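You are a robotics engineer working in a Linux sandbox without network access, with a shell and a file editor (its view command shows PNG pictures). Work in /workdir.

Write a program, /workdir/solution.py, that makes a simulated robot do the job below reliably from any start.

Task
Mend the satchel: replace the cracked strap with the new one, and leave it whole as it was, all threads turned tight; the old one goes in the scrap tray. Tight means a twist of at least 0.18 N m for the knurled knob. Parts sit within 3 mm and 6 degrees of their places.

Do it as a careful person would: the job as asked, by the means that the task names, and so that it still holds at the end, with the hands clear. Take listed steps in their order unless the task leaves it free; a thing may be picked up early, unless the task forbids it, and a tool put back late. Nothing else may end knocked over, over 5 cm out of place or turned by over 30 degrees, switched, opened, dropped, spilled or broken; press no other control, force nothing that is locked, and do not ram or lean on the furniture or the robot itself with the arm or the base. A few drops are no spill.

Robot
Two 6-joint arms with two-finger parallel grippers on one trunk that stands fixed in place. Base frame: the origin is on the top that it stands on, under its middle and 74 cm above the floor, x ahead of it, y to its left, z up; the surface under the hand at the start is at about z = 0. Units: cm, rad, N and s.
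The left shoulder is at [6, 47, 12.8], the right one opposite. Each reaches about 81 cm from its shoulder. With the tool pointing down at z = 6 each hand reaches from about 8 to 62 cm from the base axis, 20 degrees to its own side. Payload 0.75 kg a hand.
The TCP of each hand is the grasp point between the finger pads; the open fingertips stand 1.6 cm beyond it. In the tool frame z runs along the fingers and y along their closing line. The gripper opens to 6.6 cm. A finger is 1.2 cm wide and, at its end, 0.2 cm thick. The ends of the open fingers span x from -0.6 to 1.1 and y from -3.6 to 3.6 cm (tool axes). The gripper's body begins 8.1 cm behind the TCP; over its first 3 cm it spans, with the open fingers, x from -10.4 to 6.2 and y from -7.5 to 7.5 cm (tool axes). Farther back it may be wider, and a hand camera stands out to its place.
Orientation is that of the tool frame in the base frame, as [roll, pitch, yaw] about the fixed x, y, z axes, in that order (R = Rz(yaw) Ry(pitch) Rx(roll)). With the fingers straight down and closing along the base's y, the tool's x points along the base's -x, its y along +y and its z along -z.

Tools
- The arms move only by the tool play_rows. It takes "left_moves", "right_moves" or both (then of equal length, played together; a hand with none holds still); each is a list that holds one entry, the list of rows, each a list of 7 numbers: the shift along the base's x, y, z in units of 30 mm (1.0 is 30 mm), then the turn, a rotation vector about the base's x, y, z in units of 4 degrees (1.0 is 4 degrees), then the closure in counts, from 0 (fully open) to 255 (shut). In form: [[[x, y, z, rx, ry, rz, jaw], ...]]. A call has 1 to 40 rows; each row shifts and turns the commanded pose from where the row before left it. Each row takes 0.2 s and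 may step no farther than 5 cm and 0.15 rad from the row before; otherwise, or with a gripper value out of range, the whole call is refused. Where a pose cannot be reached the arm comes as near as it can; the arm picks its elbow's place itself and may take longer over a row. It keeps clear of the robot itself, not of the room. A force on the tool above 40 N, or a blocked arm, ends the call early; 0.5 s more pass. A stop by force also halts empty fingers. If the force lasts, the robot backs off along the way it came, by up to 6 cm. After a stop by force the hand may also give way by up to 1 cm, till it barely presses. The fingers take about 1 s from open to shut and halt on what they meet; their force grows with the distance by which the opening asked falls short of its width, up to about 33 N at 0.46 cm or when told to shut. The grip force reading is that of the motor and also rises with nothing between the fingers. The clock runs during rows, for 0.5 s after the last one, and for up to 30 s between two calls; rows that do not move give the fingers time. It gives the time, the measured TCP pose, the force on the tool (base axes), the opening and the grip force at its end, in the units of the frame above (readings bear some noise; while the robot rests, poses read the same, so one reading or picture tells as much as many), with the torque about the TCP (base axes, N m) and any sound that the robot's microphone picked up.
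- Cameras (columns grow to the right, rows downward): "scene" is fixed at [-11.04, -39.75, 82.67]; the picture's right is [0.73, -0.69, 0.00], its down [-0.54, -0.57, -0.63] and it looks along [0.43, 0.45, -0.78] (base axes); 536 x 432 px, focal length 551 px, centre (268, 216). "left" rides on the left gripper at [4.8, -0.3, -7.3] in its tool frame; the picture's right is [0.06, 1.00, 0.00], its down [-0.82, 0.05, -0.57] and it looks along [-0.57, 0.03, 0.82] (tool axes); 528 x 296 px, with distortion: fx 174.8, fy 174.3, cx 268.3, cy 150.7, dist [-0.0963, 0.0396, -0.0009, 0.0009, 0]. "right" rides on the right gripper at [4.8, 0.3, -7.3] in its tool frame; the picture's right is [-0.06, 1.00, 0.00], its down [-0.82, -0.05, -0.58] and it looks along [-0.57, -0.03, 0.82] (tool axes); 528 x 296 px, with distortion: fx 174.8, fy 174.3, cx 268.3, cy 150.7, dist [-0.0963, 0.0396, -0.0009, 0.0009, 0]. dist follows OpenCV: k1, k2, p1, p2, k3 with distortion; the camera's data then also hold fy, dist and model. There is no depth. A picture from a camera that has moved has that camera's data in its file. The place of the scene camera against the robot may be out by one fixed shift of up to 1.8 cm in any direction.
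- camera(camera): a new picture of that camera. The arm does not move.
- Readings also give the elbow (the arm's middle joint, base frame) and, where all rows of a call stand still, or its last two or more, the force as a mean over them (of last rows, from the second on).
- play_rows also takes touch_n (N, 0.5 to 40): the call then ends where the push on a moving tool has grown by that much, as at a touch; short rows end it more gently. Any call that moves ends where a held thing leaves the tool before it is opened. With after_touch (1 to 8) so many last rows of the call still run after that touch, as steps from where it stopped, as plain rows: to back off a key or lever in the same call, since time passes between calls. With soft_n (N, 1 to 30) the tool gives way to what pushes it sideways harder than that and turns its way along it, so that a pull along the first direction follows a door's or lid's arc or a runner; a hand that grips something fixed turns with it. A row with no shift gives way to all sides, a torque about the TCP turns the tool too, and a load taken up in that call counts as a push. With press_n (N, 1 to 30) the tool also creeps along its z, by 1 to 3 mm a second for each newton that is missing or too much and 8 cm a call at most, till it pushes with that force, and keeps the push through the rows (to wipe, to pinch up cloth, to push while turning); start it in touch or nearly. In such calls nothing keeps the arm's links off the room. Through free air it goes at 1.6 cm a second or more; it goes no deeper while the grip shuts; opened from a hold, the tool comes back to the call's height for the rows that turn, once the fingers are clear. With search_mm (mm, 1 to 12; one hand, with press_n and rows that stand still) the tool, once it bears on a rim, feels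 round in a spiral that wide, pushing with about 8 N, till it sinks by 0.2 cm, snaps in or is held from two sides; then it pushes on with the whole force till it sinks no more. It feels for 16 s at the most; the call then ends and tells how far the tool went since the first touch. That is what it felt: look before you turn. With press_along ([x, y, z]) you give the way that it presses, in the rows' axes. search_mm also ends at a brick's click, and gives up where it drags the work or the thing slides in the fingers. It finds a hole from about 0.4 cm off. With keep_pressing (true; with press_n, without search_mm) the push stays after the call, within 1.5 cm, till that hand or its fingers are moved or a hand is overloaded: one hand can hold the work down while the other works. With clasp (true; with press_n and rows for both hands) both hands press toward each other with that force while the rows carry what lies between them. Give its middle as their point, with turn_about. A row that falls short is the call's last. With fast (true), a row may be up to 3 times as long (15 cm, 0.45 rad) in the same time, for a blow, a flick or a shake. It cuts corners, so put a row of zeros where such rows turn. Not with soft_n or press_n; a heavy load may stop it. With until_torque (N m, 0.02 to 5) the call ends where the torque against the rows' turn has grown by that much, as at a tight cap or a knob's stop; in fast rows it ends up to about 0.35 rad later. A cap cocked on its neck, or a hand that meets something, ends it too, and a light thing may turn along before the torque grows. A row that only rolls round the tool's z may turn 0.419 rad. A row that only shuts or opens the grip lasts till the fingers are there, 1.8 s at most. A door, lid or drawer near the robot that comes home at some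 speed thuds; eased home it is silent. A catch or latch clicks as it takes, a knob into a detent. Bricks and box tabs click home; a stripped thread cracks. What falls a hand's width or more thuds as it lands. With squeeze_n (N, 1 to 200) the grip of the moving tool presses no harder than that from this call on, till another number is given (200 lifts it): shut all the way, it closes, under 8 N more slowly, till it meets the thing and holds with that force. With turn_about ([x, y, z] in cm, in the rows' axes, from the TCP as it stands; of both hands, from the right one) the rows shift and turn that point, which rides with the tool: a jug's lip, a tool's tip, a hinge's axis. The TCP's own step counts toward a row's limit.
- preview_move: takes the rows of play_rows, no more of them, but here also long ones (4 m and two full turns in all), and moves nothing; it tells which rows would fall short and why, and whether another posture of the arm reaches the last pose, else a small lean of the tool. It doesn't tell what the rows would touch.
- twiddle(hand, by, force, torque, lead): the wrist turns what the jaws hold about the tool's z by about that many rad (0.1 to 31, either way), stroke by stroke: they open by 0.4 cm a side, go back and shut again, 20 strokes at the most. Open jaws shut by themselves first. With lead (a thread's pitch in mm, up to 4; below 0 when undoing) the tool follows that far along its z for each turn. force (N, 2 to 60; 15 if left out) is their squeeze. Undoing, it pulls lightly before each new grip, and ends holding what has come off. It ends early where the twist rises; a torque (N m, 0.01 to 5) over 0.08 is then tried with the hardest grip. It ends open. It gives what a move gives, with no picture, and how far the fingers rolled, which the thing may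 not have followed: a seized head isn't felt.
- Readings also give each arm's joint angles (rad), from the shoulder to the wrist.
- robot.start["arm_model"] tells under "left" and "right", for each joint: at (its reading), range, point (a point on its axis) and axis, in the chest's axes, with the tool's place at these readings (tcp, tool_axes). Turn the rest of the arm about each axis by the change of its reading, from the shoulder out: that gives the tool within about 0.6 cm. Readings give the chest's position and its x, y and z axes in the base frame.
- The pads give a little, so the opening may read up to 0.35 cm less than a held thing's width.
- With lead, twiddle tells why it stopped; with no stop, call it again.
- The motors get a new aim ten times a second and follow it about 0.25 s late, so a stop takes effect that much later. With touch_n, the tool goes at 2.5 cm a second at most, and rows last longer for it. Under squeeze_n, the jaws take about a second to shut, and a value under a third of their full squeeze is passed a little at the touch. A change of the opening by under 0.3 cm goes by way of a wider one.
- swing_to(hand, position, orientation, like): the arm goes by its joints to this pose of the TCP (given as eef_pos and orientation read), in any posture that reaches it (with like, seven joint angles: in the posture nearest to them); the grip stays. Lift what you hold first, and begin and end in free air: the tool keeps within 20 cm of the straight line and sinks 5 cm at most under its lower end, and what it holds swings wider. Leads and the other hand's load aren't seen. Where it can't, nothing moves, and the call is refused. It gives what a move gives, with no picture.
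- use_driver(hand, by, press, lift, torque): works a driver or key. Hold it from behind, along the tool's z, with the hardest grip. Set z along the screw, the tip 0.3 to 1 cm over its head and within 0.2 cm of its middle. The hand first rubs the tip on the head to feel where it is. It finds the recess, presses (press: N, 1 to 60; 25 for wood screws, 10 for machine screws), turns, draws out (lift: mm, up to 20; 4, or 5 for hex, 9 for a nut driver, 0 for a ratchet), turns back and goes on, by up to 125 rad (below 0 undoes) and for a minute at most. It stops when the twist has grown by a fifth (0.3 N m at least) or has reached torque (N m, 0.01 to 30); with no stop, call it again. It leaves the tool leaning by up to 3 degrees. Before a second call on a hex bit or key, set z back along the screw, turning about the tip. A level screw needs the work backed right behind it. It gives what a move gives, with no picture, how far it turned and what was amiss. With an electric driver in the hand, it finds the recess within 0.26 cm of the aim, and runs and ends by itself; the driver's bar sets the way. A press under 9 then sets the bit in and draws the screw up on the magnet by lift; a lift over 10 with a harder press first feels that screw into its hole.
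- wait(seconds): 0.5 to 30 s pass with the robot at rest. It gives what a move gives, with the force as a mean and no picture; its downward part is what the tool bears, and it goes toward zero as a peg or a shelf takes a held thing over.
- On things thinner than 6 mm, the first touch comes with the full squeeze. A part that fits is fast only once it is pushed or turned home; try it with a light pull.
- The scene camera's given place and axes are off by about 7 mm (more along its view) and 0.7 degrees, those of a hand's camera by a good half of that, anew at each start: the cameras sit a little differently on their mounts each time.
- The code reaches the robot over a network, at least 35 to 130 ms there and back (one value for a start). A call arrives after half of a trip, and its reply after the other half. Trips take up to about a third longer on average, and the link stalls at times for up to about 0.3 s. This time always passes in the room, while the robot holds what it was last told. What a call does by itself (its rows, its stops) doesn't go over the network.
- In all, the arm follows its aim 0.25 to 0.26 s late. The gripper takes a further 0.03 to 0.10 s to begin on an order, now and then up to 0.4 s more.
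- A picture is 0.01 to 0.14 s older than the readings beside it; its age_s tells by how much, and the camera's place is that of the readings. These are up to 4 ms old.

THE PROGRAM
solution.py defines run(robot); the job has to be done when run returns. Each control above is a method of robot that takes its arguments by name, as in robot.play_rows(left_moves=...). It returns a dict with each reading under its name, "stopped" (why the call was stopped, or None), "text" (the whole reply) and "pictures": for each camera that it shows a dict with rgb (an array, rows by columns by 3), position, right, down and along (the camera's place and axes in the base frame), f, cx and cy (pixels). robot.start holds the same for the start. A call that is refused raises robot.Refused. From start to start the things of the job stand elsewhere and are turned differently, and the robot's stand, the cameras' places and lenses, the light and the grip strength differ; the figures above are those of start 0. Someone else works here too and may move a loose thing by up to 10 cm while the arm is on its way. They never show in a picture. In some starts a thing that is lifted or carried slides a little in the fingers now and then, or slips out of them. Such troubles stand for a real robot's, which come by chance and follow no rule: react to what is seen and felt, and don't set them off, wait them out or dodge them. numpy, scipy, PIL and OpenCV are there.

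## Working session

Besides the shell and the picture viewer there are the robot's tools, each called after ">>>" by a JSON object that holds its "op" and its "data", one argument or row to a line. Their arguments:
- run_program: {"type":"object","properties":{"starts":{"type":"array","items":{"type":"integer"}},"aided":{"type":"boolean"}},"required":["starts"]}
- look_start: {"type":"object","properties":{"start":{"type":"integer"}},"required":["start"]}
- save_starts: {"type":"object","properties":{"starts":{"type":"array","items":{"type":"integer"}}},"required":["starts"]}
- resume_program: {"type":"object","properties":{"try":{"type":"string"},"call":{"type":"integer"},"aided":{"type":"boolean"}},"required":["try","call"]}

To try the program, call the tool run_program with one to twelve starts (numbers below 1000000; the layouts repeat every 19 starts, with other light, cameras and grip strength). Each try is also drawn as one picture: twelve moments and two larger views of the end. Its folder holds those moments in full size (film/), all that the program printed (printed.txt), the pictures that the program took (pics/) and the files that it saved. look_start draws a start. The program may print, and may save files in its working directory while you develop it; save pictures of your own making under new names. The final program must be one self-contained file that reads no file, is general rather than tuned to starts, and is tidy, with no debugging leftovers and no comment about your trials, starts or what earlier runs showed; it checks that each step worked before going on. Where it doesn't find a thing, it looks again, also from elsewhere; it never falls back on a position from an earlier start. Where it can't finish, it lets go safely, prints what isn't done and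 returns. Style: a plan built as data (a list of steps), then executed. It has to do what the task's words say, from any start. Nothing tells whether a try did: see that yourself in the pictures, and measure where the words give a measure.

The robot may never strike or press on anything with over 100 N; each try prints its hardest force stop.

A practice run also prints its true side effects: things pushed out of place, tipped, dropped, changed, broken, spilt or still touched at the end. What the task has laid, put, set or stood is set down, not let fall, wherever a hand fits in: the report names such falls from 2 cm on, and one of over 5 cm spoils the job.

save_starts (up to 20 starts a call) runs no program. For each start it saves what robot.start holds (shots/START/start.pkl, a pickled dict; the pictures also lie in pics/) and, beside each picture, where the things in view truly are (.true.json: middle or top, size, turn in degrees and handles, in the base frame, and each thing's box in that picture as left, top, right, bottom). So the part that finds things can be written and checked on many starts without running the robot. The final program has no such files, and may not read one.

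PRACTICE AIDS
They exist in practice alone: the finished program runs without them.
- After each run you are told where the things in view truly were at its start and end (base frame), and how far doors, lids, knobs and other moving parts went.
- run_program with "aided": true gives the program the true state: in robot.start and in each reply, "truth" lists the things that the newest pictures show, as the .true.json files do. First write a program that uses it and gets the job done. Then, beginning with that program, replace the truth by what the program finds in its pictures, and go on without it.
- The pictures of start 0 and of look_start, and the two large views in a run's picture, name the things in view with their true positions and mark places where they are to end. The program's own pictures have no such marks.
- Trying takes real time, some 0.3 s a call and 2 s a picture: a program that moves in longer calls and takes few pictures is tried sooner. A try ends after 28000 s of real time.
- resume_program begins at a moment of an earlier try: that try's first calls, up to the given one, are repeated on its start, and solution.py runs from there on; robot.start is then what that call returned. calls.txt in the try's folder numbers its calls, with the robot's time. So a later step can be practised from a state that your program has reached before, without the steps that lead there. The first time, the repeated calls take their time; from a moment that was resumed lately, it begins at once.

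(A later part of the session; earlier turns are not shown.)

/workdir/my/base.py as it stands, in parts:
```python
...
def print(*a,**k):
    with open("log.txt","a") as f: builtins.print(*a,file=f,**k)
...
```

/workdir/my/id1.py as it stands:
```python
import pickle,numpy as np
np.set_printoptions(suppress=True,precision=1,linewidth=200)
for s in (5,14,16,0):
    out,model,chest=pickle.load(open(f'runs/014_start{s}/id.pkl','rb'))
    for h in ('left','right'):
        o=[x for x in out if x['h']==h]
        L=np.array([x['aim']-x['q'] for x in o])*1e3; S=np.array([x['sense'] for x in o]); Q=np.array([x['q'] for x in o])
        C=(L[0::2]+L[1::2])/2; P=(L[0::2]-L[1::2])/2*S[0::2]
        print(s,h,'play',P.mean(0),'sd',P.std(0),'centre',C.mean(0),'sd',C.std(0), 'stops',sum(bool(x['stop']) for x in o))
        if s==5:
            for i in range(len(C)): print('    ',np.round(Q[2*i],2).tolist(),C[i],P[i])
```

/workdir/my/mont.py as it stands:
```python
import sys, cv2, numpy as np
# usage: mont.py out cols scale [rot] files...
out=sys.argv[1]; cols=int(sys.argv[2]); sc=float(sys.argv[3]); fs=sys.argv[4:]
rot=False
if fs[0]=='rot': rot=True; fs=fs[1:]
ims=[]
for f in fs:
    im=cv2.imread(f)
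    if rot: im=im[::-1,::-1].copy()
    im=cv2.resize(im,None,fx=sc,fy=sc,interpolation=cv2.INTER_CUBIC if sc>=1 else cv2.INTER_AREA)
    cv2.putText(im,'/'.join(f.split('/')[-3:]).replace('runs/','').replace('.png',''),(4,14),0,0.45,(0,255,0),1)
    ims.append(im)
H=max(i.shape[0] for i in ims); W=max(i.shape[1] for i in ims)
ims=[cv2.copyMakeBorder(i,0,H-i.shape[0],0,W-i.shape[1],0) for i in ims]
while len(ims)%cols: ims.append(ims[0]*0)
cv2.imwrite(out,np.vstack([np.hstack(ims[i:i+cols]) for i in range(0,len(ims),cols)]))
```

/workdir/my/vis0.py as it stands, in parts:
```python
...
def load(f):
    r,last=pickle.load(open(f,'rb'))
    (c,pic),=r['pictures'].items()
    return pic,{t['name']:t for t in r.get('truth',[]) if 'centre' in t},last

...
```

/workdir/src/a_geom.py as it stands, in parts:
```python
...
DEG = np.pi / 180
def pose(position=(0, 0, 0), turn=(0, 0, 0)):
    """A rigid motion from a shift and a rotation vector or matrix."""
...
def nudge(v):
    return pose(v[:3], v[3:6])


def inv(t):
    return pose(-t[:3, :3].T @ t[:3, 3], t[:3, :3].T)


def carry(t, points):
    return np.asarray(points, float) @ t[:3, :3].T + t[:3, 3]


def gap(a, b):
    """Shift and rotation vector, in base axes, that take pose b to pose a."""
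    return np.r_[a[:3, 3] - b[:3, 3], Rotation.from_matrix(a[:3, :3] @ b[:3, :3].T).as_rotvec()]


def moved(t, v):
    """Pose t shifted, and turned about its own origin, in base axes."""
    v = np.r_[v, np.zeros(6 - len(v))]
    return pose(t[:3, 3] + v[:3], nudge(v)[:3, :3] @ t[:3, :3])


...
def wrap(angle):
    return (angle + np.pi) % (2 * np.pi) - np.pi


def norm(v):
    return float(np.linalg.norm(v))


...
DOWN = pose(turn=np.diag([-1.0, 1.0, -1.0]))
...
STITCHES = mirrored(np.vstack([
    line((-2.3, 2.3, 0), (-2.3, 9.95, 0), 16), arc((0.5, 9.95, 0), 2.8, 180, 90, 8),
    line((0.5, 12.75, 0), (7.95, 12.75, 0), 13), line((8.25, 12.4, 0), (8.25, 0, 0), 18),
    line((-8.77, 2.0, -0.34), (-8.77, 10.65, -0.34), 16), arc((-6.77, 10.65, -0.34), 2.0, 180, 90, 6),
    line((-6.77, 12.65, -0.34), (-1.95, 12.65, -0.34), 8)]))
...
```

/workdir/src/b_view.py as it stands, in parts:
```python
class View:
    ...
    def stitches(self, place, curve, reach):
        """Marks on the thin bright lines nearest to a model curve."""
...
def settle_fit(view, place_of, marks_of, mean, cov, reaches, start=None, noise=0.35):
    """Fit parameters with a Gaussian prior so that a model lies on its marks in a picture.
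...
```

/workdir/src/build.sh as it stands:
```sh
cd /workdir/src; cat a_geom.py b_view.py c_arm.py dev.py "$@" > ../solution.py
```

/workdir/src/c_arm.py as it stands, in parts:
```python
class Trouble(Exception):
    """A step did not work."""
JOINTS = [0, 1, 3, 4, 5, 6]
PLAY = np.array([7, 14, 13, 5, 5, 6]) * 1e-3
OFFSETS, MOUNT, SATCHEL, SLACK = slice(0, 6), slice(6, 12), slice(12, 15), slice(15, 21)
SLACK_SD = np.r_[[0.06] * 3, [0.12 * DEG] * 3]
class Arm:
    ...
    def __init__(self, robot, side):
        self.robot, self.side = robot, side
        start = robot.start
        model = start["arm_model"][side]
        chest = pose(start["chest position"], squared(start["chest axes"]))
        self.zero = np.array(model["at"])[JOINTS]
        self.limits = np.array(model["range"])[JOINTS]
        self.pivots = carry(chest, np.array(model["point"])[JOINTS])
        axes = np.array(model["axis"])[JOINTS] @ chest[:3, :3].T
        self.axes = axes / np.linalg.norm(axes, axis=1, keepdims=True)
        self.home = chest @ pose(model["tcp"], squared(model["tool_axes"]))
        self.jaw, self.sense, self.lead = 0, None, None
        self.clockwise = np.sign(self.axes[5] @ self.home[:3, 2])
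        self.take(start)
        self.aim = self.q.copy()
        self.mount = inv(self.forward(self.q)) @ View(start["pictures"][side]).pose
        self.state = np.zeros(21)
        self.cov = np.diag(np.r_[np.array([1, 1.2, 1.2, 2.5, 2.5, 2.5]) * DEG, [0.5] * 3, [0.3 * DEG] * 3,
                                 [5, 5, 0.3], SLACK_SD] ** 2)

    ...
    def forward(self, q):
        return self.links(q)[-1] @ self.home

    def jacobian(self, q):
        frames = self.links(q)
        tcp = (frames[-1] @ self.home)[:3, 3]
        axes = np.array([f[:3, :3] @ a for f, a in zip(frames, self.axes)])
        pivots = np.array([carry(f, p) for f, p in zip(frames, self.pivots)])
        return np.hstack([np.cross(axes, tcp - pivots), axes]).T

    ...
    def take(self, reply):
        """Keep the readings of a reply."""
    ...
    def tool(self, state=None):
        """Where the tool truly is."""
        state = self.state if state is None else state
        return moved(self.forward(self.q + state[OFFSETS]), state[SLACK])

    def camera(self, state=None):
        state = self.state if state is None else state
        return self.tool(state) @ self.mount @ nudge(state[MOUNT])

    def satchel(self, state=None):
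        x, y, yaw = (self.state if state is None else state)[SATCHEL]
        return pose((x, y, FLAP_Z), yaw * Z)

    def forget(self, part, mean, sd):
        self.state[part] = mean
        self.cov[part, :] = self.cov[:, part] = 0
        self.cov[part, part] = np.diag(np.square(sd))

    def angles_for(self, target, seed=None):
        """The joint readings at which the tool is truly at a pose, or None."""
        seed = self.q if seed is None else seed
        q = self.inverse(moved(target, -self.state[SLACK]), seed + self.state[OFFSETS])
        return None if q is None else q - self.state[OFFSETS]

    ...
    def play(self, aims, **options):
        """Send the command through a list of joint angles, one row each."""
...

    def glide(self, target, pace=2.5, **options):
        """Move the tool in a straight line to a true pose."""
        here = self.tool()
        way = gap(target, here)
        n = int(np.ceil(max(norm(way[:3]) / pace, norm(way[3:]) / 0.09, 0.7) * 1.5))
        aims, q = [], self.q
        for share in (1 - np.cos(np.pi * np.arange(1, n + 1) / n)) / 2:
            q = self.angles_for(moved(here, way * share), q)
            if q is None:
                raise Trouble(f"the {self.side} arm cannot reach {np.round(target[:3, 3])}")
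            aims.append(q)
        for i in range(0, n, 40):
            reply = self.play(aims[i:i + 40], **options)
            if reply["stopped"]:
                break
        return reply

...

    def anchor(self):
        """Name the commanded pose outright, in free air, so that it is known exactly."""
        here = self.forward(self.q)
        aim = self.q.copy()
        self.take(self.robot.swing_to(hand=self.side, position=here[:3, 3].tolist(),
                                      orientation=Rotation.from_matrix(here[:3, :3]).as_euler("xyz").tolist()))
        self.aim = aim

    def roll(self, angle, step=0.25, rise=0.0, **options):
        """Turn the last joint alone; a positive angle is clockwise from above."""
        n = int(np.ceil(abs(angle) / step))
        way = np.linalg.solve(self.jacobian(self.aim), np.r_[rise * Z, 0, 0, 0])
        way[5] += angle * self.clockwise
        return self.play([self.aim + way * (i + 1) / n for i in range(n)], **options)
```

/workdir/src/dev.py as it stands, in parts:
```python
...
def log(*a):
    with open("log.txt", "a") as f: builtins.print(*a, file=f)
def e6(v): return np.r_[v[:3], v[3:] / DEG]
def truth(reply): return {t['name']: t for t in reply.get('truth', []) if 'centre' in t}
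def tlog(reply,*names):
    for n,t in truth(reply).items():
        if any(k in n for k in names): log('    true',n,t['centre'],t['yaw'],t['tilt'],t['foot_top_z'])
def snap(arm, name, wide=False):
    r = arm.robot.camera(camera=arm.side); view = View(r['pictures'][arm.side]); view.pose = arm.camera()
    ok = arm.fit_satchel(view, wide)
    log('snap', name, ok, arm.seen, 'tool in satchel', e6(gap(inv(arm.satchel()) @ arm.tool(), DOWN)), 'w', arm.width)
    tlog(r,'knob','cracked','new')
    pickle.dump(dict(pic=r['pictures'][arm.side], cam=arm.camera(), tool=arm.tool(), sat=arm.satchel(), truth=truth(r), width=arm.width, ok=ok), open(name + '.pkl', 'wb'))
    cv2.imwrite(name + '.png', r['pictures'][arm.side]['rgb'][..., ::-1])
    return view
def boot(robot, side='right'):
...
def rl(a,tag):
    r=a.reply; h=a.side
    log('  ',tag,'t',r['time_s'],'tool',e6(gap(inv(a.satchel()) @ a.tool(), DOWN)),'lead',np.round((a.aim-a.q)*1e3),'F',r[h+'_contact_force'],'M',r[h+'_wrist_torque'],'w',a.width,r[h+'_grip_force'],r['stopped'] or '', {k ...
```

```bash
cd /workdir; cat >> my/id1.py <<'E'
print()
for s in (5,14,16,0):
    out,model,chest=pickle.load(open(f'runs/014_start{s}/id.pkl','rb'))
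    for h in ('left','right'):
        o=[x for x in out if x['h']==h]
        F=np.array([x['F'] for x in o]); M=np.array([x['M'] for x in o])*100
        print(s,h,F.mean(0),F.std(0),np.abs(F).max(0),M.mean(0),M.std(0))
E
python my/id1.py | tail -8
cd src; python - <<'E'
s=open('c_arm.py').read()
a=s.index('    def glide('); b=s.index('    def anchor(')
new='''    def lead(self, q, sense=0):
        """How far the command has to lead the joints, against the arm's weight and their friction."""
        reach = norm((carry(self.forward(q), -WRIST * Z) - self.pivots[1])[:2])
        return (np.array([0, -0.41 * reach, -9, 0, 0, 0]) + sense * np.array([5, 0.25 * reach, 8, 2, 2, 5])) * 1e-3

    def follow(self, path, **options):
        """Lead the joints along a path of readings."""
        known = [self.q, *path]
        aims = [q + self.lead(q, np.clip((q - known[max(i - 2, 0)]) / 2e-3, -1, 1)) for i, q in enumerate(path)]
        for i in range(0, len(aims), 40):
            reply = self.play(aims[i:i + 40], **options)
            if reply["stopped"]:
                break
        return reply

    def glide(self, target, pace=2.5, **options):
        """Move the tool in a straight line to a true pose."""
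        here = self.tool()
        way = gap(target, here)
        n = int(np.ceil(max(norm(way[:3]) / pace, norm(way[3:]) / 0.08, 1.5) * 1.5))
        path, q = [], self.q
        for share in (1 - np.cos(np.pi * np.arange(1, n + 1) / n)) / 2:
            q = self.angles_for(moved(here, way * share), q)
            if q is None:
                raise Trouble(f"the {self.side} arm cannot reach {np.round(target[:3, 3])}")
            path.append(q)
        return self.follow(path, **options)

    def grip(self, width, **options):
        self.jaw = int(np.clip(round(255 * (1 - width / 6.6)), 0, 255))
        return self.play([self.aim], **options)

    def relax(self):
        """Bring the command to the middle of the friction, where the joints rest most firmly."""
        return self.play([self.q + self.lead(self.q)])

    def settle(self, target, within=0.06, tries=7, towards=-Z):
        """Come to a pose finely: every joint arrives from the same side, so its friction repeats."""
        goal = self.angles_for(target)
        if goal is None:
            raise Trouble(f"the {self.side} arm cannot reach {np.round(target[:3, 3])}")
        sense = np.sign(np.linalg.solve(self.jacobian(goal), np.r_[towards, 0, 0, 0]) + 1e-3)
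        if not np.array_equal(sense, self.sense):
            self.sense, self.bias = sense, np.zeros(6)
        run_up = 2 * (self.lead(goal, sense) - self.lead(goal)) + 0.008 * sense
        for attempt in range(tries):
            aim = goal + self.lead(goal, sense) + self.bias
            self.play([aim - share * run_up for share in (1, 1, 0.45, 0.25, 0.1, 0, 0)])
            miss = gap(self.tool(), target)
            self.bias = self.bias + (goal - self.q) * (0.9 if norm(miss[:3]) > 0.25 else 0.5)
            if norm(miss[:3] * [1, 1, 0.4]) < within * (1 + attempt / 5) and norm(miss[3:]) < 0.6 * DEG:
                break
        self.tries = attempt + 1
        return miss

'''
s=s[:a]+new+s[b:]
s=s.replace("PLAY = np.array([7, 14, 13, 5, 5, 6]) * 1e-3\n","WRIST = 20.0\n").replace("self.jaw, self.sense, self.lead = 0, None, None","self.jaw, self.sense, self.bias = 0, None, None")
open('c_arm.py','w').write(s)
E
cat > x6.py <<'E'
def relative(a, view):
    base = inv(a.camera()) @ a.satchel()
    v, cov, marks = settle_fit(view, lambda v: base @ nudge(v), lambda p, r: view.stitches(p, STITCHES, r), np.zeros(6), np.diag(np.r_[[0.5]*3, [2*DEG]*3]**2), (16, 10, 5, 3, 3))
    t = inv(base @ nudge(v)) @ inv(a.camera()) @ a.tool()
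    log('   relative', len(marks), e6(gap(t, DOWN)))
    return t
def at(a,u,v,z,yaw=0): return a.satchel() @ pose((u, v, z), yaw*DEG*Z) @ DOWN
def lift(a,h):
    q=a.angles_for(moved(a.tool(),Z*h)); a.follow([a.q+(q-a.q)*k for k in (0.3,0.7,1,1)])
def raw(a,name):
    r = a.robot.camera(camera=a.side)
    pickle.dump(dict(pic=r['pictures'][a.side], cam=a.camera(), tool=a.tool(), sat=a.satchel(), truth=truth(r), width=a.width), open(name + '.pkl', 'wb'))
    cv2.imwrite(name + '.png', r['pictures'][a.side]['rgb'][..., ::-1]); log('raw',name); tlog(r,'knob','cracked','new')
    return r
def undo(a):
    a.glide(at(a,-2,0,8)); snap(a,'b1')
    a.glide(at(a,0,0,4.5)); rl(a,'glide'); a.grip(4.0); snap(a,'b2')
    a.glide(at(a,0,0,2.8)); rl(a,'glide'); total=0
    for i in range(9):
        e=a.settle(at(a,0,0,2.2+0.016*total)); rl(a,f'settled {a.tries}'); a.relax(); rl(a,'relaxed')
        q6=a.aim[5]; a.roll(2.95-q6); rl(a,'wound')
        a.grip(0,squeeze_n=20); rl(a,'grip')
        a.roll(-5.9); rl(a,'rolled'); total+=5.9
        aim=a.aim.copy(); z=a.tool()[2,3]; lift(a,0.45); rl(a,'pull'); log('rise',a.tool()[2,3]-z)
        if a.tool()[2,3]-z>0.25 and i>4: break
        a.play([aim]); a.grip(4.0); a.roll(q6+2.95); rl(a,'back'); snap(a,f's{i}')
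    lift(a,0.6); rl(a,'lift'); a.roll(q6+2.95); snap(a,'free')
    a.glide(at(a,3,-7,3.2)); rl(a,'over'); snap(a,'over')
    a.glide(at(a,3,-7,1.6),pace=0.4); rl(a,'down'); snap(a,'down')
    a.grip(4.5); a.glide(at(a,3,-7,5)); snap(a,'left_knob')
def old(a,robot):
    a.take(robot.wait(seconds=0.5))
    a.glide(moved(at(a,-2,0,12),[0,4,0])); snap(a,'l0',True)
    a.glide(at(a,-3.65,0,7)); snap(a,'l1'); a.grip(5.2)
    a.glide(at(a,-3.65,0,3.5)); snap(a,'l2')
    a.glide(at(a,-3.65,0,2.2)); a.settle(at(a,-3.65,0,1.7)); rl(a,'settled'); a.relax(); a.grip(0,squeeze_n=20); rl(a,'grip'); snap(a,'l3')
    lift(a,1.0); rl(a,'lift'); lift(a,1.5); rl(a,'lift'); r=snap(a,'l4')
    t=[t for t in robot.start['truth'] if t['name']=='scrap tray' and 'centre' in t][0]
    yaw=wrap((t['yaw']+90)*DEG)
    goal=pose((*t['centre'][:2],0),yaw*Z)@pose((-1.3,0,2.0))@DOWN
    a.glide(moved(goal,Z*8)); raw(a,'l5'); a.glide(moved(goal,Z*2)); raw(a,'l6')
    for k in (1,0.5,0,-0.5): a.glide(moved(goal,Z*k)); rl(a,f'tray {k}')
    raw(a,'l7'); a.grip(5.0); a.glide(moved(goal,Z*10)); raw(a,'l8')
    a.glide(pose((32, 26, 22)) @ DOWN)
def run(robot):
    arms = boot(robot); a = arms['right']
    undo(a); a.glide(pose((32, -26, 22)) @ DOWN); a.grip(6.6)
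    arms['left'].forget(SATCHEL,a.state[SATCHEL],[1.5,1.5,0.05])
    old(arms['left'],robot); a.take(arms['left'].reply)
    for i,(u,v,z,yaw) in enumerate([(-2,0,8,0),(-4,0,4,0),(0,0,3.5,0),(-2,-2,4,60),(-2,2,4,-60),(-2,0,4,-90)]):
        a.glide(at(a,u,v,z,yaw)); snap(a,f'p{i}')
    a.glide(at(a,-2,0,10)); a.roll(0.01)
    t=truth(robot.start)['new strap']; log(t)
    s=pose(t['centre'],t['yaw']*DEG*Z)
    a.glide(pose((*t['centre'][:2],16))@DOWN); raw(a,'n0')
    for i,(dx,dy,z,yaw) in enumerate([(3,0,8,0),(0,3,8,90),(0,-3,8,-90),(0,0,5,0),(0,0,5,60),(0,0,5,-60)]):
        a.glide(pose((t['centre'][0],t['centre'][1],z+1),0*Z)@pose((dx,dy,0))@DOWN); a.roll(-yaw*DEG+1e-3); raw(a,f'n{i+1}'); a.roll(yaw*DEG+1e-3)
E
sh build.sh x6.py
```

```text
5 left [-0.1 -0.2 -0.2] [1.6 2.2 1.1] [3.4 5.8 2.1] [-0.5 -0.4  0.3] [3.3 3.2 4. ]
5 right [-0.1  0.1 -0.3] [1.7 2.6 1. ] [3.9 5.6 1.8] [ 0.7 -0.4 -0.1] [3.8 2.6 3.8]
14 left [ 0.2  0.  -0.3] [1.4 2.4 1.2] [3.8 6.  2.7] [-0.2 -0.1  0.1] [3.1 3.5 3.5]
14 right [ 0.2  0.3 -0.3] [1.9 2.9 1. ] [3.4 5.2 2. ] [-0.2  0.3 -0. ] [4.1 2.6 3.7]
16 left [ 0.2 -0.3 -0.2] [1.6 2.6 0.9] [3.1 5.7 2.3] [ 0.7  0.6 -0.1] [3.8 3.5 3.5]
16 right [ 0.1  0.2 -0.2] [1.2 2.5 1.3] [2.6 5.9 2.3] [ 0.2 -0.2  0.1] [3.2 2.9 3.8]
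0 left [ 0.1 -0.3  0.1] [1.7 2.3 1.1] [3.8 5.  2.1] [0.8 0.2 0.4] [3.2 3.2 4. ]
0 right [ 0.1  0.3 -0.3] [1.5 2.3 0.9] [3.1 5.3 2.1] [ 0.  -0.4 -0. ] [4.  3.2 3.9]
```

>>> {"op": "run_program", "data": {
  "starts": [14],
  "aided": true
}}

```text
start 14: the program ran to its end; ended at 258 s after 161 calls; force stops 0; side effects: none; picture: runs/015_start14/film.png
truly, at the start (base frame, cm): leather satchel middle [24.2, -0.8, 3.6], turned -75.0 degrees; new strap middle [36.5, -32.4, 0.6], turned -76.0 degrees; knurled knob middle [21.3, -1.6, 7.2], turned -75.0 degrees; cracked strap middle [18.8, -2.3, 6.6], turned -75.0 degrees; scrap tray top [43.4, 27.5, 0.4], turned -75.0 degrees; scrap tray middle [43.4, 27.5, 1.3], turned -75.0 degrees; strap rest middle [38.2, -25.5, 0.9], turned -85.0 degrees; leaflet middle [60.7, -5.4, 13.3], turned -84.0 degrees
truly, at the end (base frame, cm): leather satchel middle [23.9, -1.7, 3.6], turned -74.0 degrees; new strap middle [36.5, -32.4, 0.6], turned -76.0 degrees; knurled knob middle [25.8, -8.5, 6.8], turned -110.0 degrees; cracked strap middle [44.0, 27.4, 1.0], turned -75.0 degrees; scrap tray top [43.5, 27.1, 0.4], turned -74.0 degrees; strap rest middle [38.2, -25.5, 0.9], turned -85.0 degrees; scrap tray middle [43.5, 27.1, 1.3], turned -74.0 degrees; leaflet middle [60.7, -5.4, 13.3], turned -84.0 degrees
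```

```bash
cd /workdir; grep -v "true new" runs/015_start14/log.txt | cut -c1-175 | awk '/true cracked/ && !f {next} /snap l0/{f=1} {print}' | grep -v "wound\|relaxed" | head -130; python my/mont.py my/a.png 3 1.1 runs/015_start14/{down,left_knob,l2,l3,l4,l5,l6,l7,l8}.png
```

```text
left mount True [ 0.24 -0.32  0.39  0.41  0.06 -0.4 ]
right mount True [-0.24  0.25  0.22 -0.03 -0.15 -0.41]
snap b0 True 106 tool in satchel [-2.81 -3.76 13.83 -1.26  2.34 -1.08] w 6.6
    true knurled knob [21.3, -1.6, 7.2] -75.0 0 [6.4, 8.0]
snap b1 True 87 tool in satchel [-2.03 -0.21  7.84 -0.3   0.36 -0.26] w 6.6
    true knurled knob [21.3, -1.6, 7.2] -75.0 0 [6.4, 8.0]
   glide t 13.6 tool [-0.02 -0.13  4.42 -0.25  0.09 -0.25] lead [-4. -7. -4. -1. -3. -9.] F [-0.5, 0.5, 1.0] M [-0.01, 0.02, -0.02] w 6.6 0.0  
snap b2 True 74 tool in satchel [ 0.03 -0.14  4.31 -0.1  -0.12 -0.16] w 4.0
    true knurled knob [21.3, -1.6, 7.2] -75.0 0 [6.4, 8.0]
   glide t 16.2 tool [ 0.03 -0.11  2.79 -0.   -0.11 -0.12] lead [ 4. -4. -6.  4.  1. -6.] F [0.5, 0.6, 0.5] M [-0.03, 0.03, 0.0] w 4.0 0.1  
   settled 1 t 18.1 tool [-0.01  0.    2.18  0.18  0.   -0.13] lead [ 5. -6. -5.  0.  3.  4.] F [0.8, -0.1, 1.3] M [0.02, -0.01, 0.06] w 4.0 0.1  
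   grip t 22.8 tool [   0.02    0.1     2.17    0.41    0.41 -112.15] lead [ -0. -19. -10.  -1.   7.   8.] F [0.9, 3.5, -0.7] M [-0.05, -0.08, 0.04] w 2.52 18.7  
   rolled t 28.2 tool [   0.02    0.01    2.25    0.18    0.38 -135.54] lead [  1. -18.  -9.  -0.   2. -17.] F [-1.4, -0.2, -0.1] M [0.07, 0.12, -0.04] w 2.5 18.4  
   pull t 29.6 tool [  -0.1    -0.2     2.28   -0.58   -0.15 -135.42] lead [  0. -36. -24.   0.   1.   2.] F [0.2, -1.0, -10.4] M [0.06, 0.03, -0.03] w 2.5 18.4  
rise 0.03075494566651571
   back t 35.4 tool [-0.01 -0.09  2.27 -0.02  0.02  0.51] lead [  0. -18.  -8.   2.  -5.  11.] F [-0.6, -1.5, -0.3] M [0.03, -0.01, -0.02] w 4.0 0.1  
snap s0 True 77 tool in satchel [0.07 0.03 2.28 0.03 0.   0.29] w 4.0
    true knurled knob [21.3, -1.7, 7.3] -109.0 0 [6.5, 8.1]
   settled 1 t 37.5 tool [ 0.01  0.04  2.26  0.05  0.04 -0.11] lead [ 5. -8. -2. -0.  1.  3.] F [-0.5, 0.4, 0.7] M [-0.05, 0.0, 0.0] w 4.0 0.0  
   grip t 41.9 tool [   0.07    0.15    2.24    0.34    0.23 -112.88] lead [ -0. -20.  -9.   0.   7.  -3.] F [1.4, 2.4, 0.2] M [-0.04, 0.0, -0.02] w 2.5 19.6  
   rolled t 47.3 tool [   0.14    0.14    2.32    0.41    0.39 -135.6 ] lead [  1. -19.  -8.   1.   7. -14.] F [0.0, 2.6, -0.1] M [0.09, 0.06, -0.01] w 2.5 18.9  
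   pull t 48.7 tool [  -0.01   -0.13    2.36   -0.43   -0.21 -135.55] lead [  0. -35. -26.   0.   0.   1.] F [-0.4, -2.1, -9.1] M [0.1, 0.0, 0.05] w 2.5 18.7  
rise 0.04191290682184601
   back t 54.4 tool [0.06 0.03 2.35 0.14 0.05 0.28] lead [  1. -18.  -8.  -1.  -1.   9.] F [-0.8, -1.6, -0.5] M [0.03, 0.0, 0.07] w 4.0 0.0  
snap s1 True 81 tool in satchel [0.16 0.18 2.35 0.23 0.1  0.1 ] w 4.0
    true knurled knob [21.2, -1.9, 7.4] -132.0 0 [6.6, 8.2]
   settled 1 t 56.5 tool [-0.02 -0.03  2.36 -0.07 -0.04 -0.13] lead [ 5. -7. -4.  2.  1.  0.] F [0.1, 0.4, 1.8] M [-0.04, -0.04, 0.04] w 4.0 0.1  
   grip t 60.9 tool [   0.     -0.05    2.32   -0.05   -0.1  -112.66] lead [  1. -20. -10.   0.   2.   3.] F [-0.2, -0.9, 0.5] M [0.09, -0.04, 0.04] w 2.5 17.7  
   rolled t 66.3 tool [  -0.     -0.05    2.42    0.09   -0.04 -135.75] lead [  0. -18. -10.   1.   2. -17.] F [-1.2, -1.7, 1.0] M [0.1, 0.07, -0.08] w 2.5 18.1  
   pull t 67.7 tool [  -0.14   -0.26    2.43   -0.69   -0.62 -135.73] lead [ -0. -36. -25.   0.   1.  -0.] F [0.6, -1.1, -10.7] M [0.0, 0.01, 0.08] w 2.5 18.5  
rise 0.009737836900956864
   back t 73.3 tool [-0.02 -0.08  2.44 -0.14 -0.08  0.45] lead [ -0. -18.  -9.   1.  -2.  10.] F [-0.8, -0.9, 0.4] M [-0.01, -0.03, 0.04] w 4.0 0.1  
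snap s2 True 80 tool in satchel [ 0.09  0.06  2.44 -0.14 -0.08  0.39] w 4.0
    true knurled knob [21.2, -2.1, 7.5] -154.0 0 [6.7, 8.3]
   settled 1 t 75.4 tool [ 0.   -0.06  2.49  0.05 -0.08  0.12] lead [ 5. -5. -7.  2.  4.  4.] F [0.7, 0.9, 1.3] M [-0.02, 0.0, 0.03] w 4.0 0.2  
   grip t 79.7 tool [  -0.02   -0.1     2.48   -0.11   -0.01 -112.82] lead [  0. -20.  -9.  -1.  -2.   2.] F [-0.3, 1.0, 0.5] M [-0.11, 0.03, 0.09] w 2.5 19.6  
   rolled t 85.1 tool [  -0.03   -0.07    2.57    0.08   -0.03 -135.88] lead [ -1. -18.  -8.   1.  -2. -19.] F [0.9, -0.6, 2.3] M [0.05, 0.06, -0.05] w 2.5 18.9  
   pull t 86.5 tool [  -0.18   -0.32    2.6    -0.81   -0.66 -135.9 ] lead [  0. -36. -25.   0.  -1.  -0.] F [-0.5, -2.9, -11.0] M [0.14, 0.03, 0.07] w 2.5 19.1  
rise 0.024900964256328706
   back t 92.1 tool [ 0.08  0.    2.58  0.27 -0.38  0.62] lead [ -0. -18.  -9.   2.   4.   8.] F [0.8, 2.3, -0.3] M [0.0, -0.03, 0.05] w 4.0 0.1  
snap s3 True 83 tool in satchel [ 0.17  0.15  2.58  0.31 -0.35  0.62] w 4.0
    true knurled knob [21.1, -2.2, 7.6] -177.0 0 [6.8, 8.4]
   settled 1 t 94.2 tool [-0.01 -0.04  2.58 -0.05 -0.09  0.11] lead [ 5. -5. -7.  3.  3.  4.] F [1.1, 0.4, 1.3] M [-0.02, 0.02, 0.01] w 4.0 0.0  
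   grip t 98.7 tool [   0.03   -0.06    2.57    0.09   -0.24 -112.72] lead [ -0. -20.  -9.   3.   1.   0.] F [0.3, 1.5, -0.5] M [0.07, -0.01, -0.01] w 2.5 18.8  
   rolled t 104.1 tool [   0.     -0.04    2.67    0.15    0.09 -135.92] lead [  1. -17. -10.  -1.   2. -19.] F [0.2, 0.8, 1.2] M [0.07, 0.13, -0.1] w 2.5 18.4  
   pull t 105.5 tool [  -0.12   -0.28    2.7    -0.6    -0.52 -136.01] lead [  0. -35. -25.   1.   1.  -2.] F [-0.6, -2.9, -11.0] M [0.09, 0.06, 0.01] w 2.5 18.7  
rise 0.03402241455182775
   back t 111.2 tool [ 0.03 -0.11  2.71 -0.11 -0.17  0.51] lead [  1. -17.  -9.   2.  -3.   7.] F [-0.3, -1.2, -0.4] M [0.01, -0.01, 0.05] w 4.0 0.1  
snap s4 True 80 tool in satchel [ 0.11  0.02  2.7  -0.02 -0.18  0.47] w 4.0
    true knurled knob [21.1, -2.4, 7.7] 161.0 0 [6.9, 8.5]
   settled 1 t 113.4 tool [ 0.    0.02  2.7   0.06 -0.09  0.01] lead [ 4. -4. -7.  3.  4.  3.] F [0.2, 1.2, 2.1] M [-0.05, 0.03, 0.05] w 4.0 0.1  
   grip t 117.7 tool [  -0.02   -0.1     2.71   -0.17   -0.2  -112.64] lead [  0. -19.  -9.   1.  -4.   3.] F [0.6, -0.3, 3.3] M [-0.15, 0.04, 0.08] w 2.5 19.2  
   rolled t 123.1 tool [  -0.04   -0.1     2.79   -0.15   -0.04 -135.95] lead [  1. -17. -10.  -1.  -4. -19.] F [0.5, -1.9, 1.5] M [0.05, -0.01, -0.04] w 2.5 18.8  
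   pull t 124.5 tool [  -0.14   -0.3     2.83   -0.79   -0.56 -135.94] lead [  0. -35. -25.   1.   3.   0.] F [-0.5, -0.1, -10.8] M [0.1, -0.02, 0.05] w 2.5 19.3  
rise 0.03417741876329572
   back t 130.2 tool [ 0.06 -0.01  2.81  0.2  -0.27  0.4 ] lead [  1. -16. -10.   1.   2.   7.] F [-0.1, 1.3, -0.2] M [-0.06, 0.01, 0.05] w 4.0 0.0  
snap s5 True 82 tool in satchel [ 0.13  0.13  2.81  0.17 -0.25  0.44] w 4.0
    true knurled knob [21.0, -2.5, 7.8] 138.0 0 [7.0, 8.6]
   settled 1 t 132.3 tool [ 0.03  0.02  2.78 -0.08  0.02 -0.17] lead [ 5. -6. -3.  3.  1.  0.] F [0.7, 1.2, 2.6] M [-0.03, -0.02, 0.07] w 4.0 0.0  
   grip t 136.9 tool [  -0.     -0.      2.79   -0.17   -0.05 -112.82] lead [ -0. -19. -10.  -0.   0.   0.] F [0.2, 0.0, -0.7] M [0.1, -0.05, 0.07] w 2.5 19.6  
   rolled t 142.3 tool [   0.02    0.01    2.83   -0.02   -0.01 -135.72] lead [  0. -18. -10.   0.   2. -16.] F [0.6, 0.4, 0.3] M [0.0, 0.0, -0.02] w 2.5 19.7  
   pull t 143.7 tool [   0.06    0.03    3.33    0.05   -0.01 -135.78] lead [  0. -31. -15.   1.   1.  -1.] F [0.5, 1.2, -0.9] M [-0.08, 0.06, 0.02] w 2.5 19.1  
rise 0.5035042435636292
   lift t 145.1 tool [  -0.     -0.05    3.72   -0.15   -0.11 -135.77] lead [  0. -32. -23.  -0.   6.   0.] F [0.3, -1.4, -1.6] M [0.07, 0.03, 0.04] w 2.5 19.2  
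snap free True 74 tool in satchel [ 0.13  0.01  4.05  0.15 -0.22 -1.18] w 2.5
    true knurled knob [21.1, -2.4, 9.0] -111.0 0 [8.2, 9.9]
   over t 150.8 tool [ 2.96 -7.08  3.15  0.03 -0.02 -0.6 ] lead [ -4. -26.  -6.   1.   2. -15.] F [1.1, 4.4, -0.8] M [-0.03, 0.03, -0.04] w 2.5 19.2  
snap over True 40 tool in satchel [ 2.76 -7.01  3.13 -0.1   0.08 -0.57] w 2.5
    true knurled knob [25.6, -8.5, 8.1] -110.0 0 [7.3, 8.9]
   down t 152.7 tool [ 2.99 -7.06  1.74 -0.23  0.04 -0.39] lead [ -5.  -6.   2.   2. -10. -13.] F [-0.8, -0.4, 7.9] M [-0.1, 0.09, -0.01] w 2.5 19.4  
snap down True 38 tool in satchel [ 2.99 -7.06  1.77 -0.28  0.05 -0.47] w 2.5
    true knurled knob [25.8, -8.5, 6.8] -110.0 0 [6.0, 7.6]
snap left_knob True 46 tool in satchel [ 2.97 -7.12  4.87 -0.09  0.05 -0.44] w 4.5
    true knurled knob [25.8, -8.5, 6.8] -110.0 0 [6.0, 7.6]
snap l0 True 106 tool in satchel [-1.28  4.61 12.07  0.06  1.96 -5.12] w 6.6
    true knurled knob [25.8, -8.5, 6.8] -110.0 0 [6.0, 7.6]
    true cracked strap [18.5, -3.2, 6.6] -74.0 0 [6.0, 7.2]
snap l1 True 118 tool in satchel [-3.51 -0.02  7.01  0.12 -0.19 -0.19] w 6.6
    true knurled knob [25.8, -8.5, 6.8] -110.0 0 [6.0, 7.6]
    true cracked strap [18.5, -3.2, 6.6] -74.0 0 [6.0, 7.2]
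snap l2 True 104 tool in satchel [-3.64 -0.04  3.47  0.12  0.11 -0.07] w 5.2
    true knurled knob [25.8, -8.5, 6.8] -110.0 0 [6.0, 7.6]
    true cracked strap [18.5, -3.2, 6.6] -74.0 0 [6.0, 7.2]
   settled t 173.3 tool [-3.7  -0.03  1.64  0.04  0.19  0.11] lead [  5. -10.   0.  -1.  -2.   4.] F [0.2, -0.8, 0.0] M [-0.01, -0.05, -0.04] w 5.2 0.1  
   grip t 175.5 tool [-3.65 -0.    1.63  0.16 -0.01  0.01] lead [ -0. -22.  -8.   3.  -3.   1.] F [-0.6, 0.6, 0.0] M [-0.06, 0.03, -0.02] w 3.6 17.9  
snap l3 True 80 tool in satchel [-3.66 -0.01  1.63  0.17  0.06 -0.02] w 3.6
    true knurled knob [25.8, -8.5, 6.8] -110.0 0 [6.0, 7.6]
    true cracked strap [18.5, -3.2, 6.6] -74.0 0 [6.0, 7.2]
   lift t 177.0 tool [-3.68  0.01  2.45  0.55  0.07 -0.06] lead [ -0. -40. -13.  -1.  -3.   1.] F [-0.6, 0.4, -1.4] M [-0.03, 0.02, 0.02] w 3.6 17.5  
   lift t 178.4 tool [-3.67  0.08  3.78  0.96  0.05 -0.02] lead [  0. -38. -16.  -0.  -2.  -0.] F [-0.7, 0.7, -1.9] M [-0.04, 0.02, 0.04] w 3.6 17.5  
snap l4 True 103 tool in satchel [-3.65  0.09  3.78  0.97 -0.06 -0.05] w 3.6
    true knurled knob [25.8, -8.5, 6.8] -110.0 0 [6.0, 7.6]
    true cracked strap [18.5, -3.1, 8.7] -74.0 1 [8.1, 9.4]
raw l5
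    true knurled knob [25.8, -8.5, 6.8] -110.0 0 [6.0, 7.6]
    true cracked strap [43.7, 27.9, 8.8] -75.0 0 [8.1, 9.4]
raw l6
    true knurled knob [25.8, -8.5, 6.8] -110.0 0 [6.0, 7.6]
    true cracked strap [43.8, 27.8, 2.8] -75.0 1 [2.2, 3.5]
   tray 1 t 186.8 tool [29.29 22.69 -2.95  0.17  0.03 -0.9 ] lead [  1. -10.   7.   3.  -9.   3.] F [0.3, 0.0, 1.5] M [0.05, 0.02, -0.04] w 3.6 18.2  
   tray 0.5 t 188.0 tool [29.23 22.71 -3.51  0.17  0.03 -0.66] lead [  0. -10.   4.   4.  -6.  -6.] F [1.0, 0.3, 0.9] M [0.04, 0.01, 0.0] w 3.6 17.5  
   tray 0 t 189.2 tool [29.34 22.63 -3.78 -0.22 -0.07 -0.88] lead [ 1. -6.  7. -0. -7. -2.] F [0.3, -0.4, 9.6] M [0.07, 0.04, 0.08] w 3.6 17.7  
   tray -0.5 t 190.4 tool [29.34 22.62 -3.8  -0.42 -0.48 -0.88] lead [  5.   7.   5.  -1. -10.   5.] F [-1.6, 1.5, 15.6] M [0.07, 0.21, -0.02] w 3.6 17.4  
raw l7
    true knurled knob [25.8, -8.5, 6.8] -110.0 0 [6.0, 7.6]
    true cracked strap [43.8, 27.8, 1.0] -75.0 0 [0.4, 1.6]
raw l8
    true knurled knob [25.8, -8.5, 6.8] -110.0 0 [6.0, 7.6]
    true cracked strap [44.0, 27.4, 1.0] -75.0 0 [0.4, 1.6]
snap p0 True 81 tool in satchel [-1.88 -0.03  7.94  0.06 -0.05 -0.45] w 6.6
    true knurled knob [25.8, -8.5, 6.8] -110.0 0 [6.0, 7.6]
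    true cracked strap [44.0, 27.4, 1.0] -75.0 0 [0.4, 1.6]
snap p1 True 86 tool in satchel [-4.1   0.05  4.28  0.03 -0.12 -0.24] w 6.6
    true knurled knob [25.8, -8.5, 6.8] -110.0 0 [6.0, 7.6]
    true cracked strap [44.0, 27.4, 1.0] -75.0 0 [0.4, 1.6]
snap p2 True 81 tool in satchel [-0.14 -0.19  3.5  -0.19  0.02 -0.6 ] w 6.6
    true knurled knob [25.8, -8.5, 6.8] -110.0 0 [6.0, 7.6]
    true cracked strap [44.0, 27.4, 1.0] -75.0 0 [0.4, 1.6]
snap p3 True 79 tool in satchel [-2.05 -2.04  4.   -0.13  0.02 59.36] w 6.6
    true knurled knob [25.8, -8.5, 6.8] -110.0 0 [6.0, 7.6]
    true cracked strap [44.0, 27.4, 1.0] -75.0 0 [0.4, 1.6]
snap p4 True 74 tool in satchel [ -1.85   2.02   3.92   0.27  -0.04 -60.34] w 6.6
    true knurled knob [25.8, -8.5, 6.8] -110.0 0 [6.0, 7.6]
    true cracked strap [44.0, 27.4, 1.0] -75.0 0 [0.4, 1.6]
snap p5 True 53 tool in satchel [ -2.05  -0.15   3.91   0.27  -0.1  -90.22] w 6.6
    true knurled knob [25.8, -8.5, 6.8] -110.0 0 [6.0, 7.6]
    true cracked strap [44.0, 27.4, 1.0] -75.0 0 [0.4, 1.6]
{'name': 'new strap', 'centre': [36.5, -32.4, 0.6], 'size': [3.7, 12.8, 1.2], 'yaw': -76.0, 'tilt': 0, 'foot_top_z': [0.0, 1.2]}
raw n0
    true knurled knob [25.8, -8.5, 6.8] -110.0 0 [6.0, 7.6]
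```

View /workdir/my/a.png

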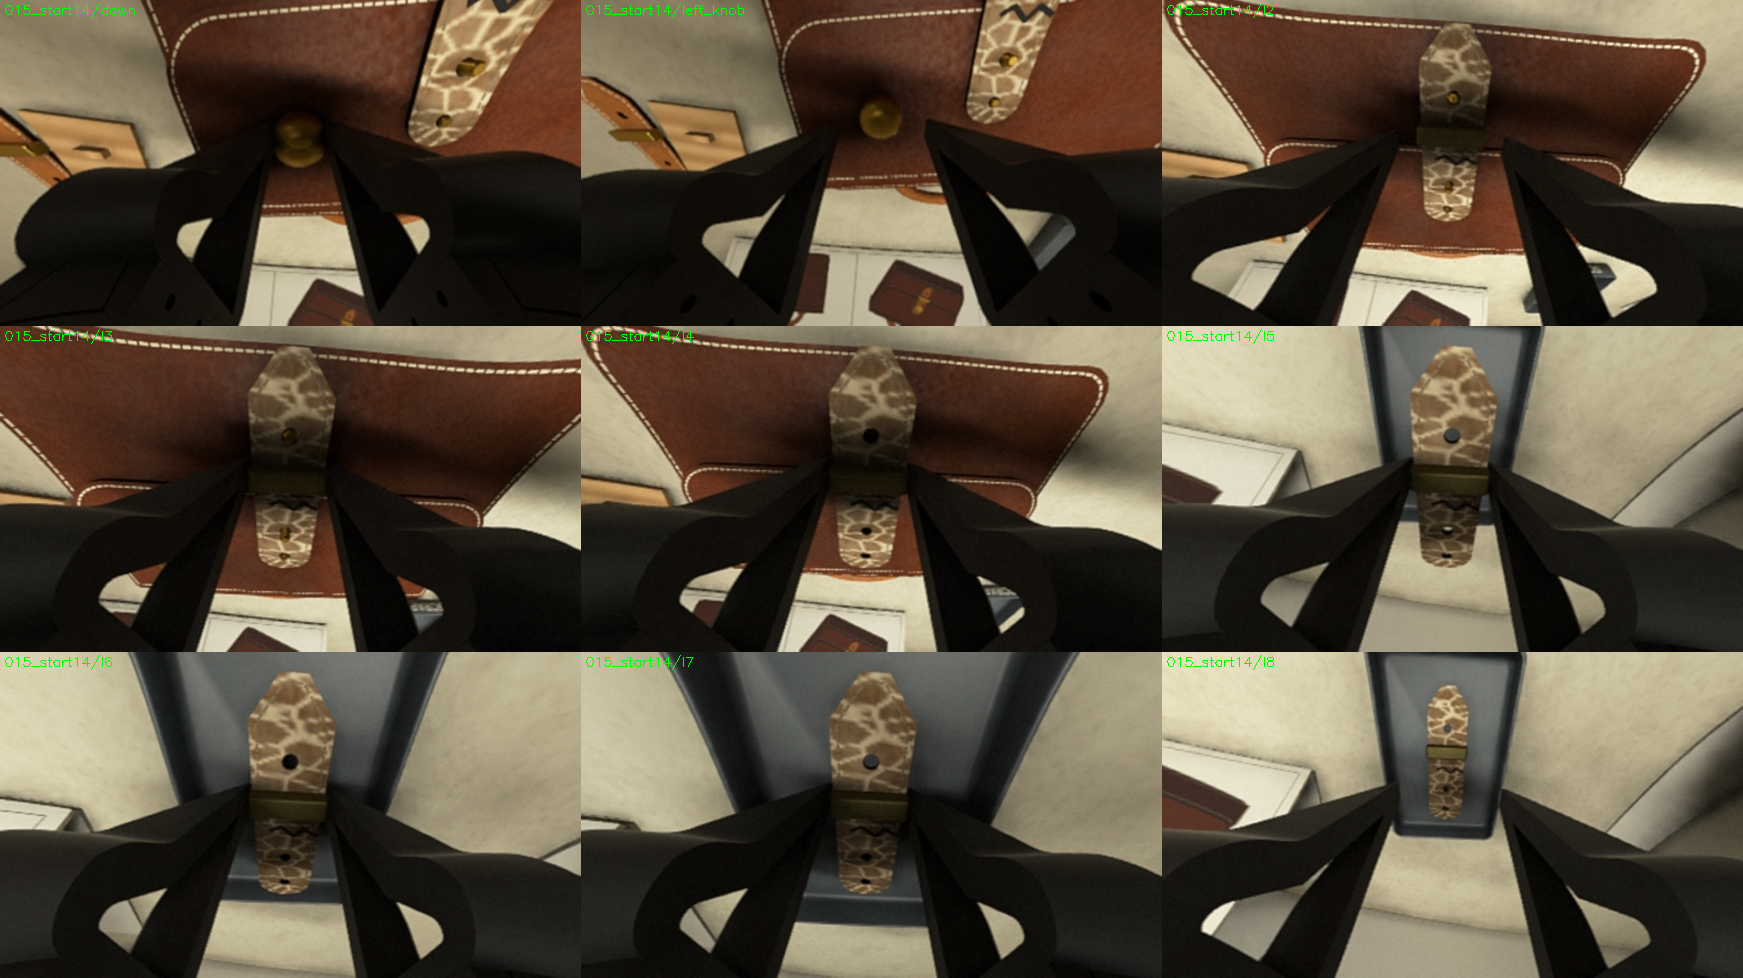

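```bash
cd /workdir; python my/mont.py my/a.png 3 1.15 runs/015_start14/{p0,p1,p2,p3,p4,p5}.png; python my/mont.py my/b.png 3 1.15 runs/015_start14/n{0,1,2,3,4,5}.png
```

```text
(no output)
```

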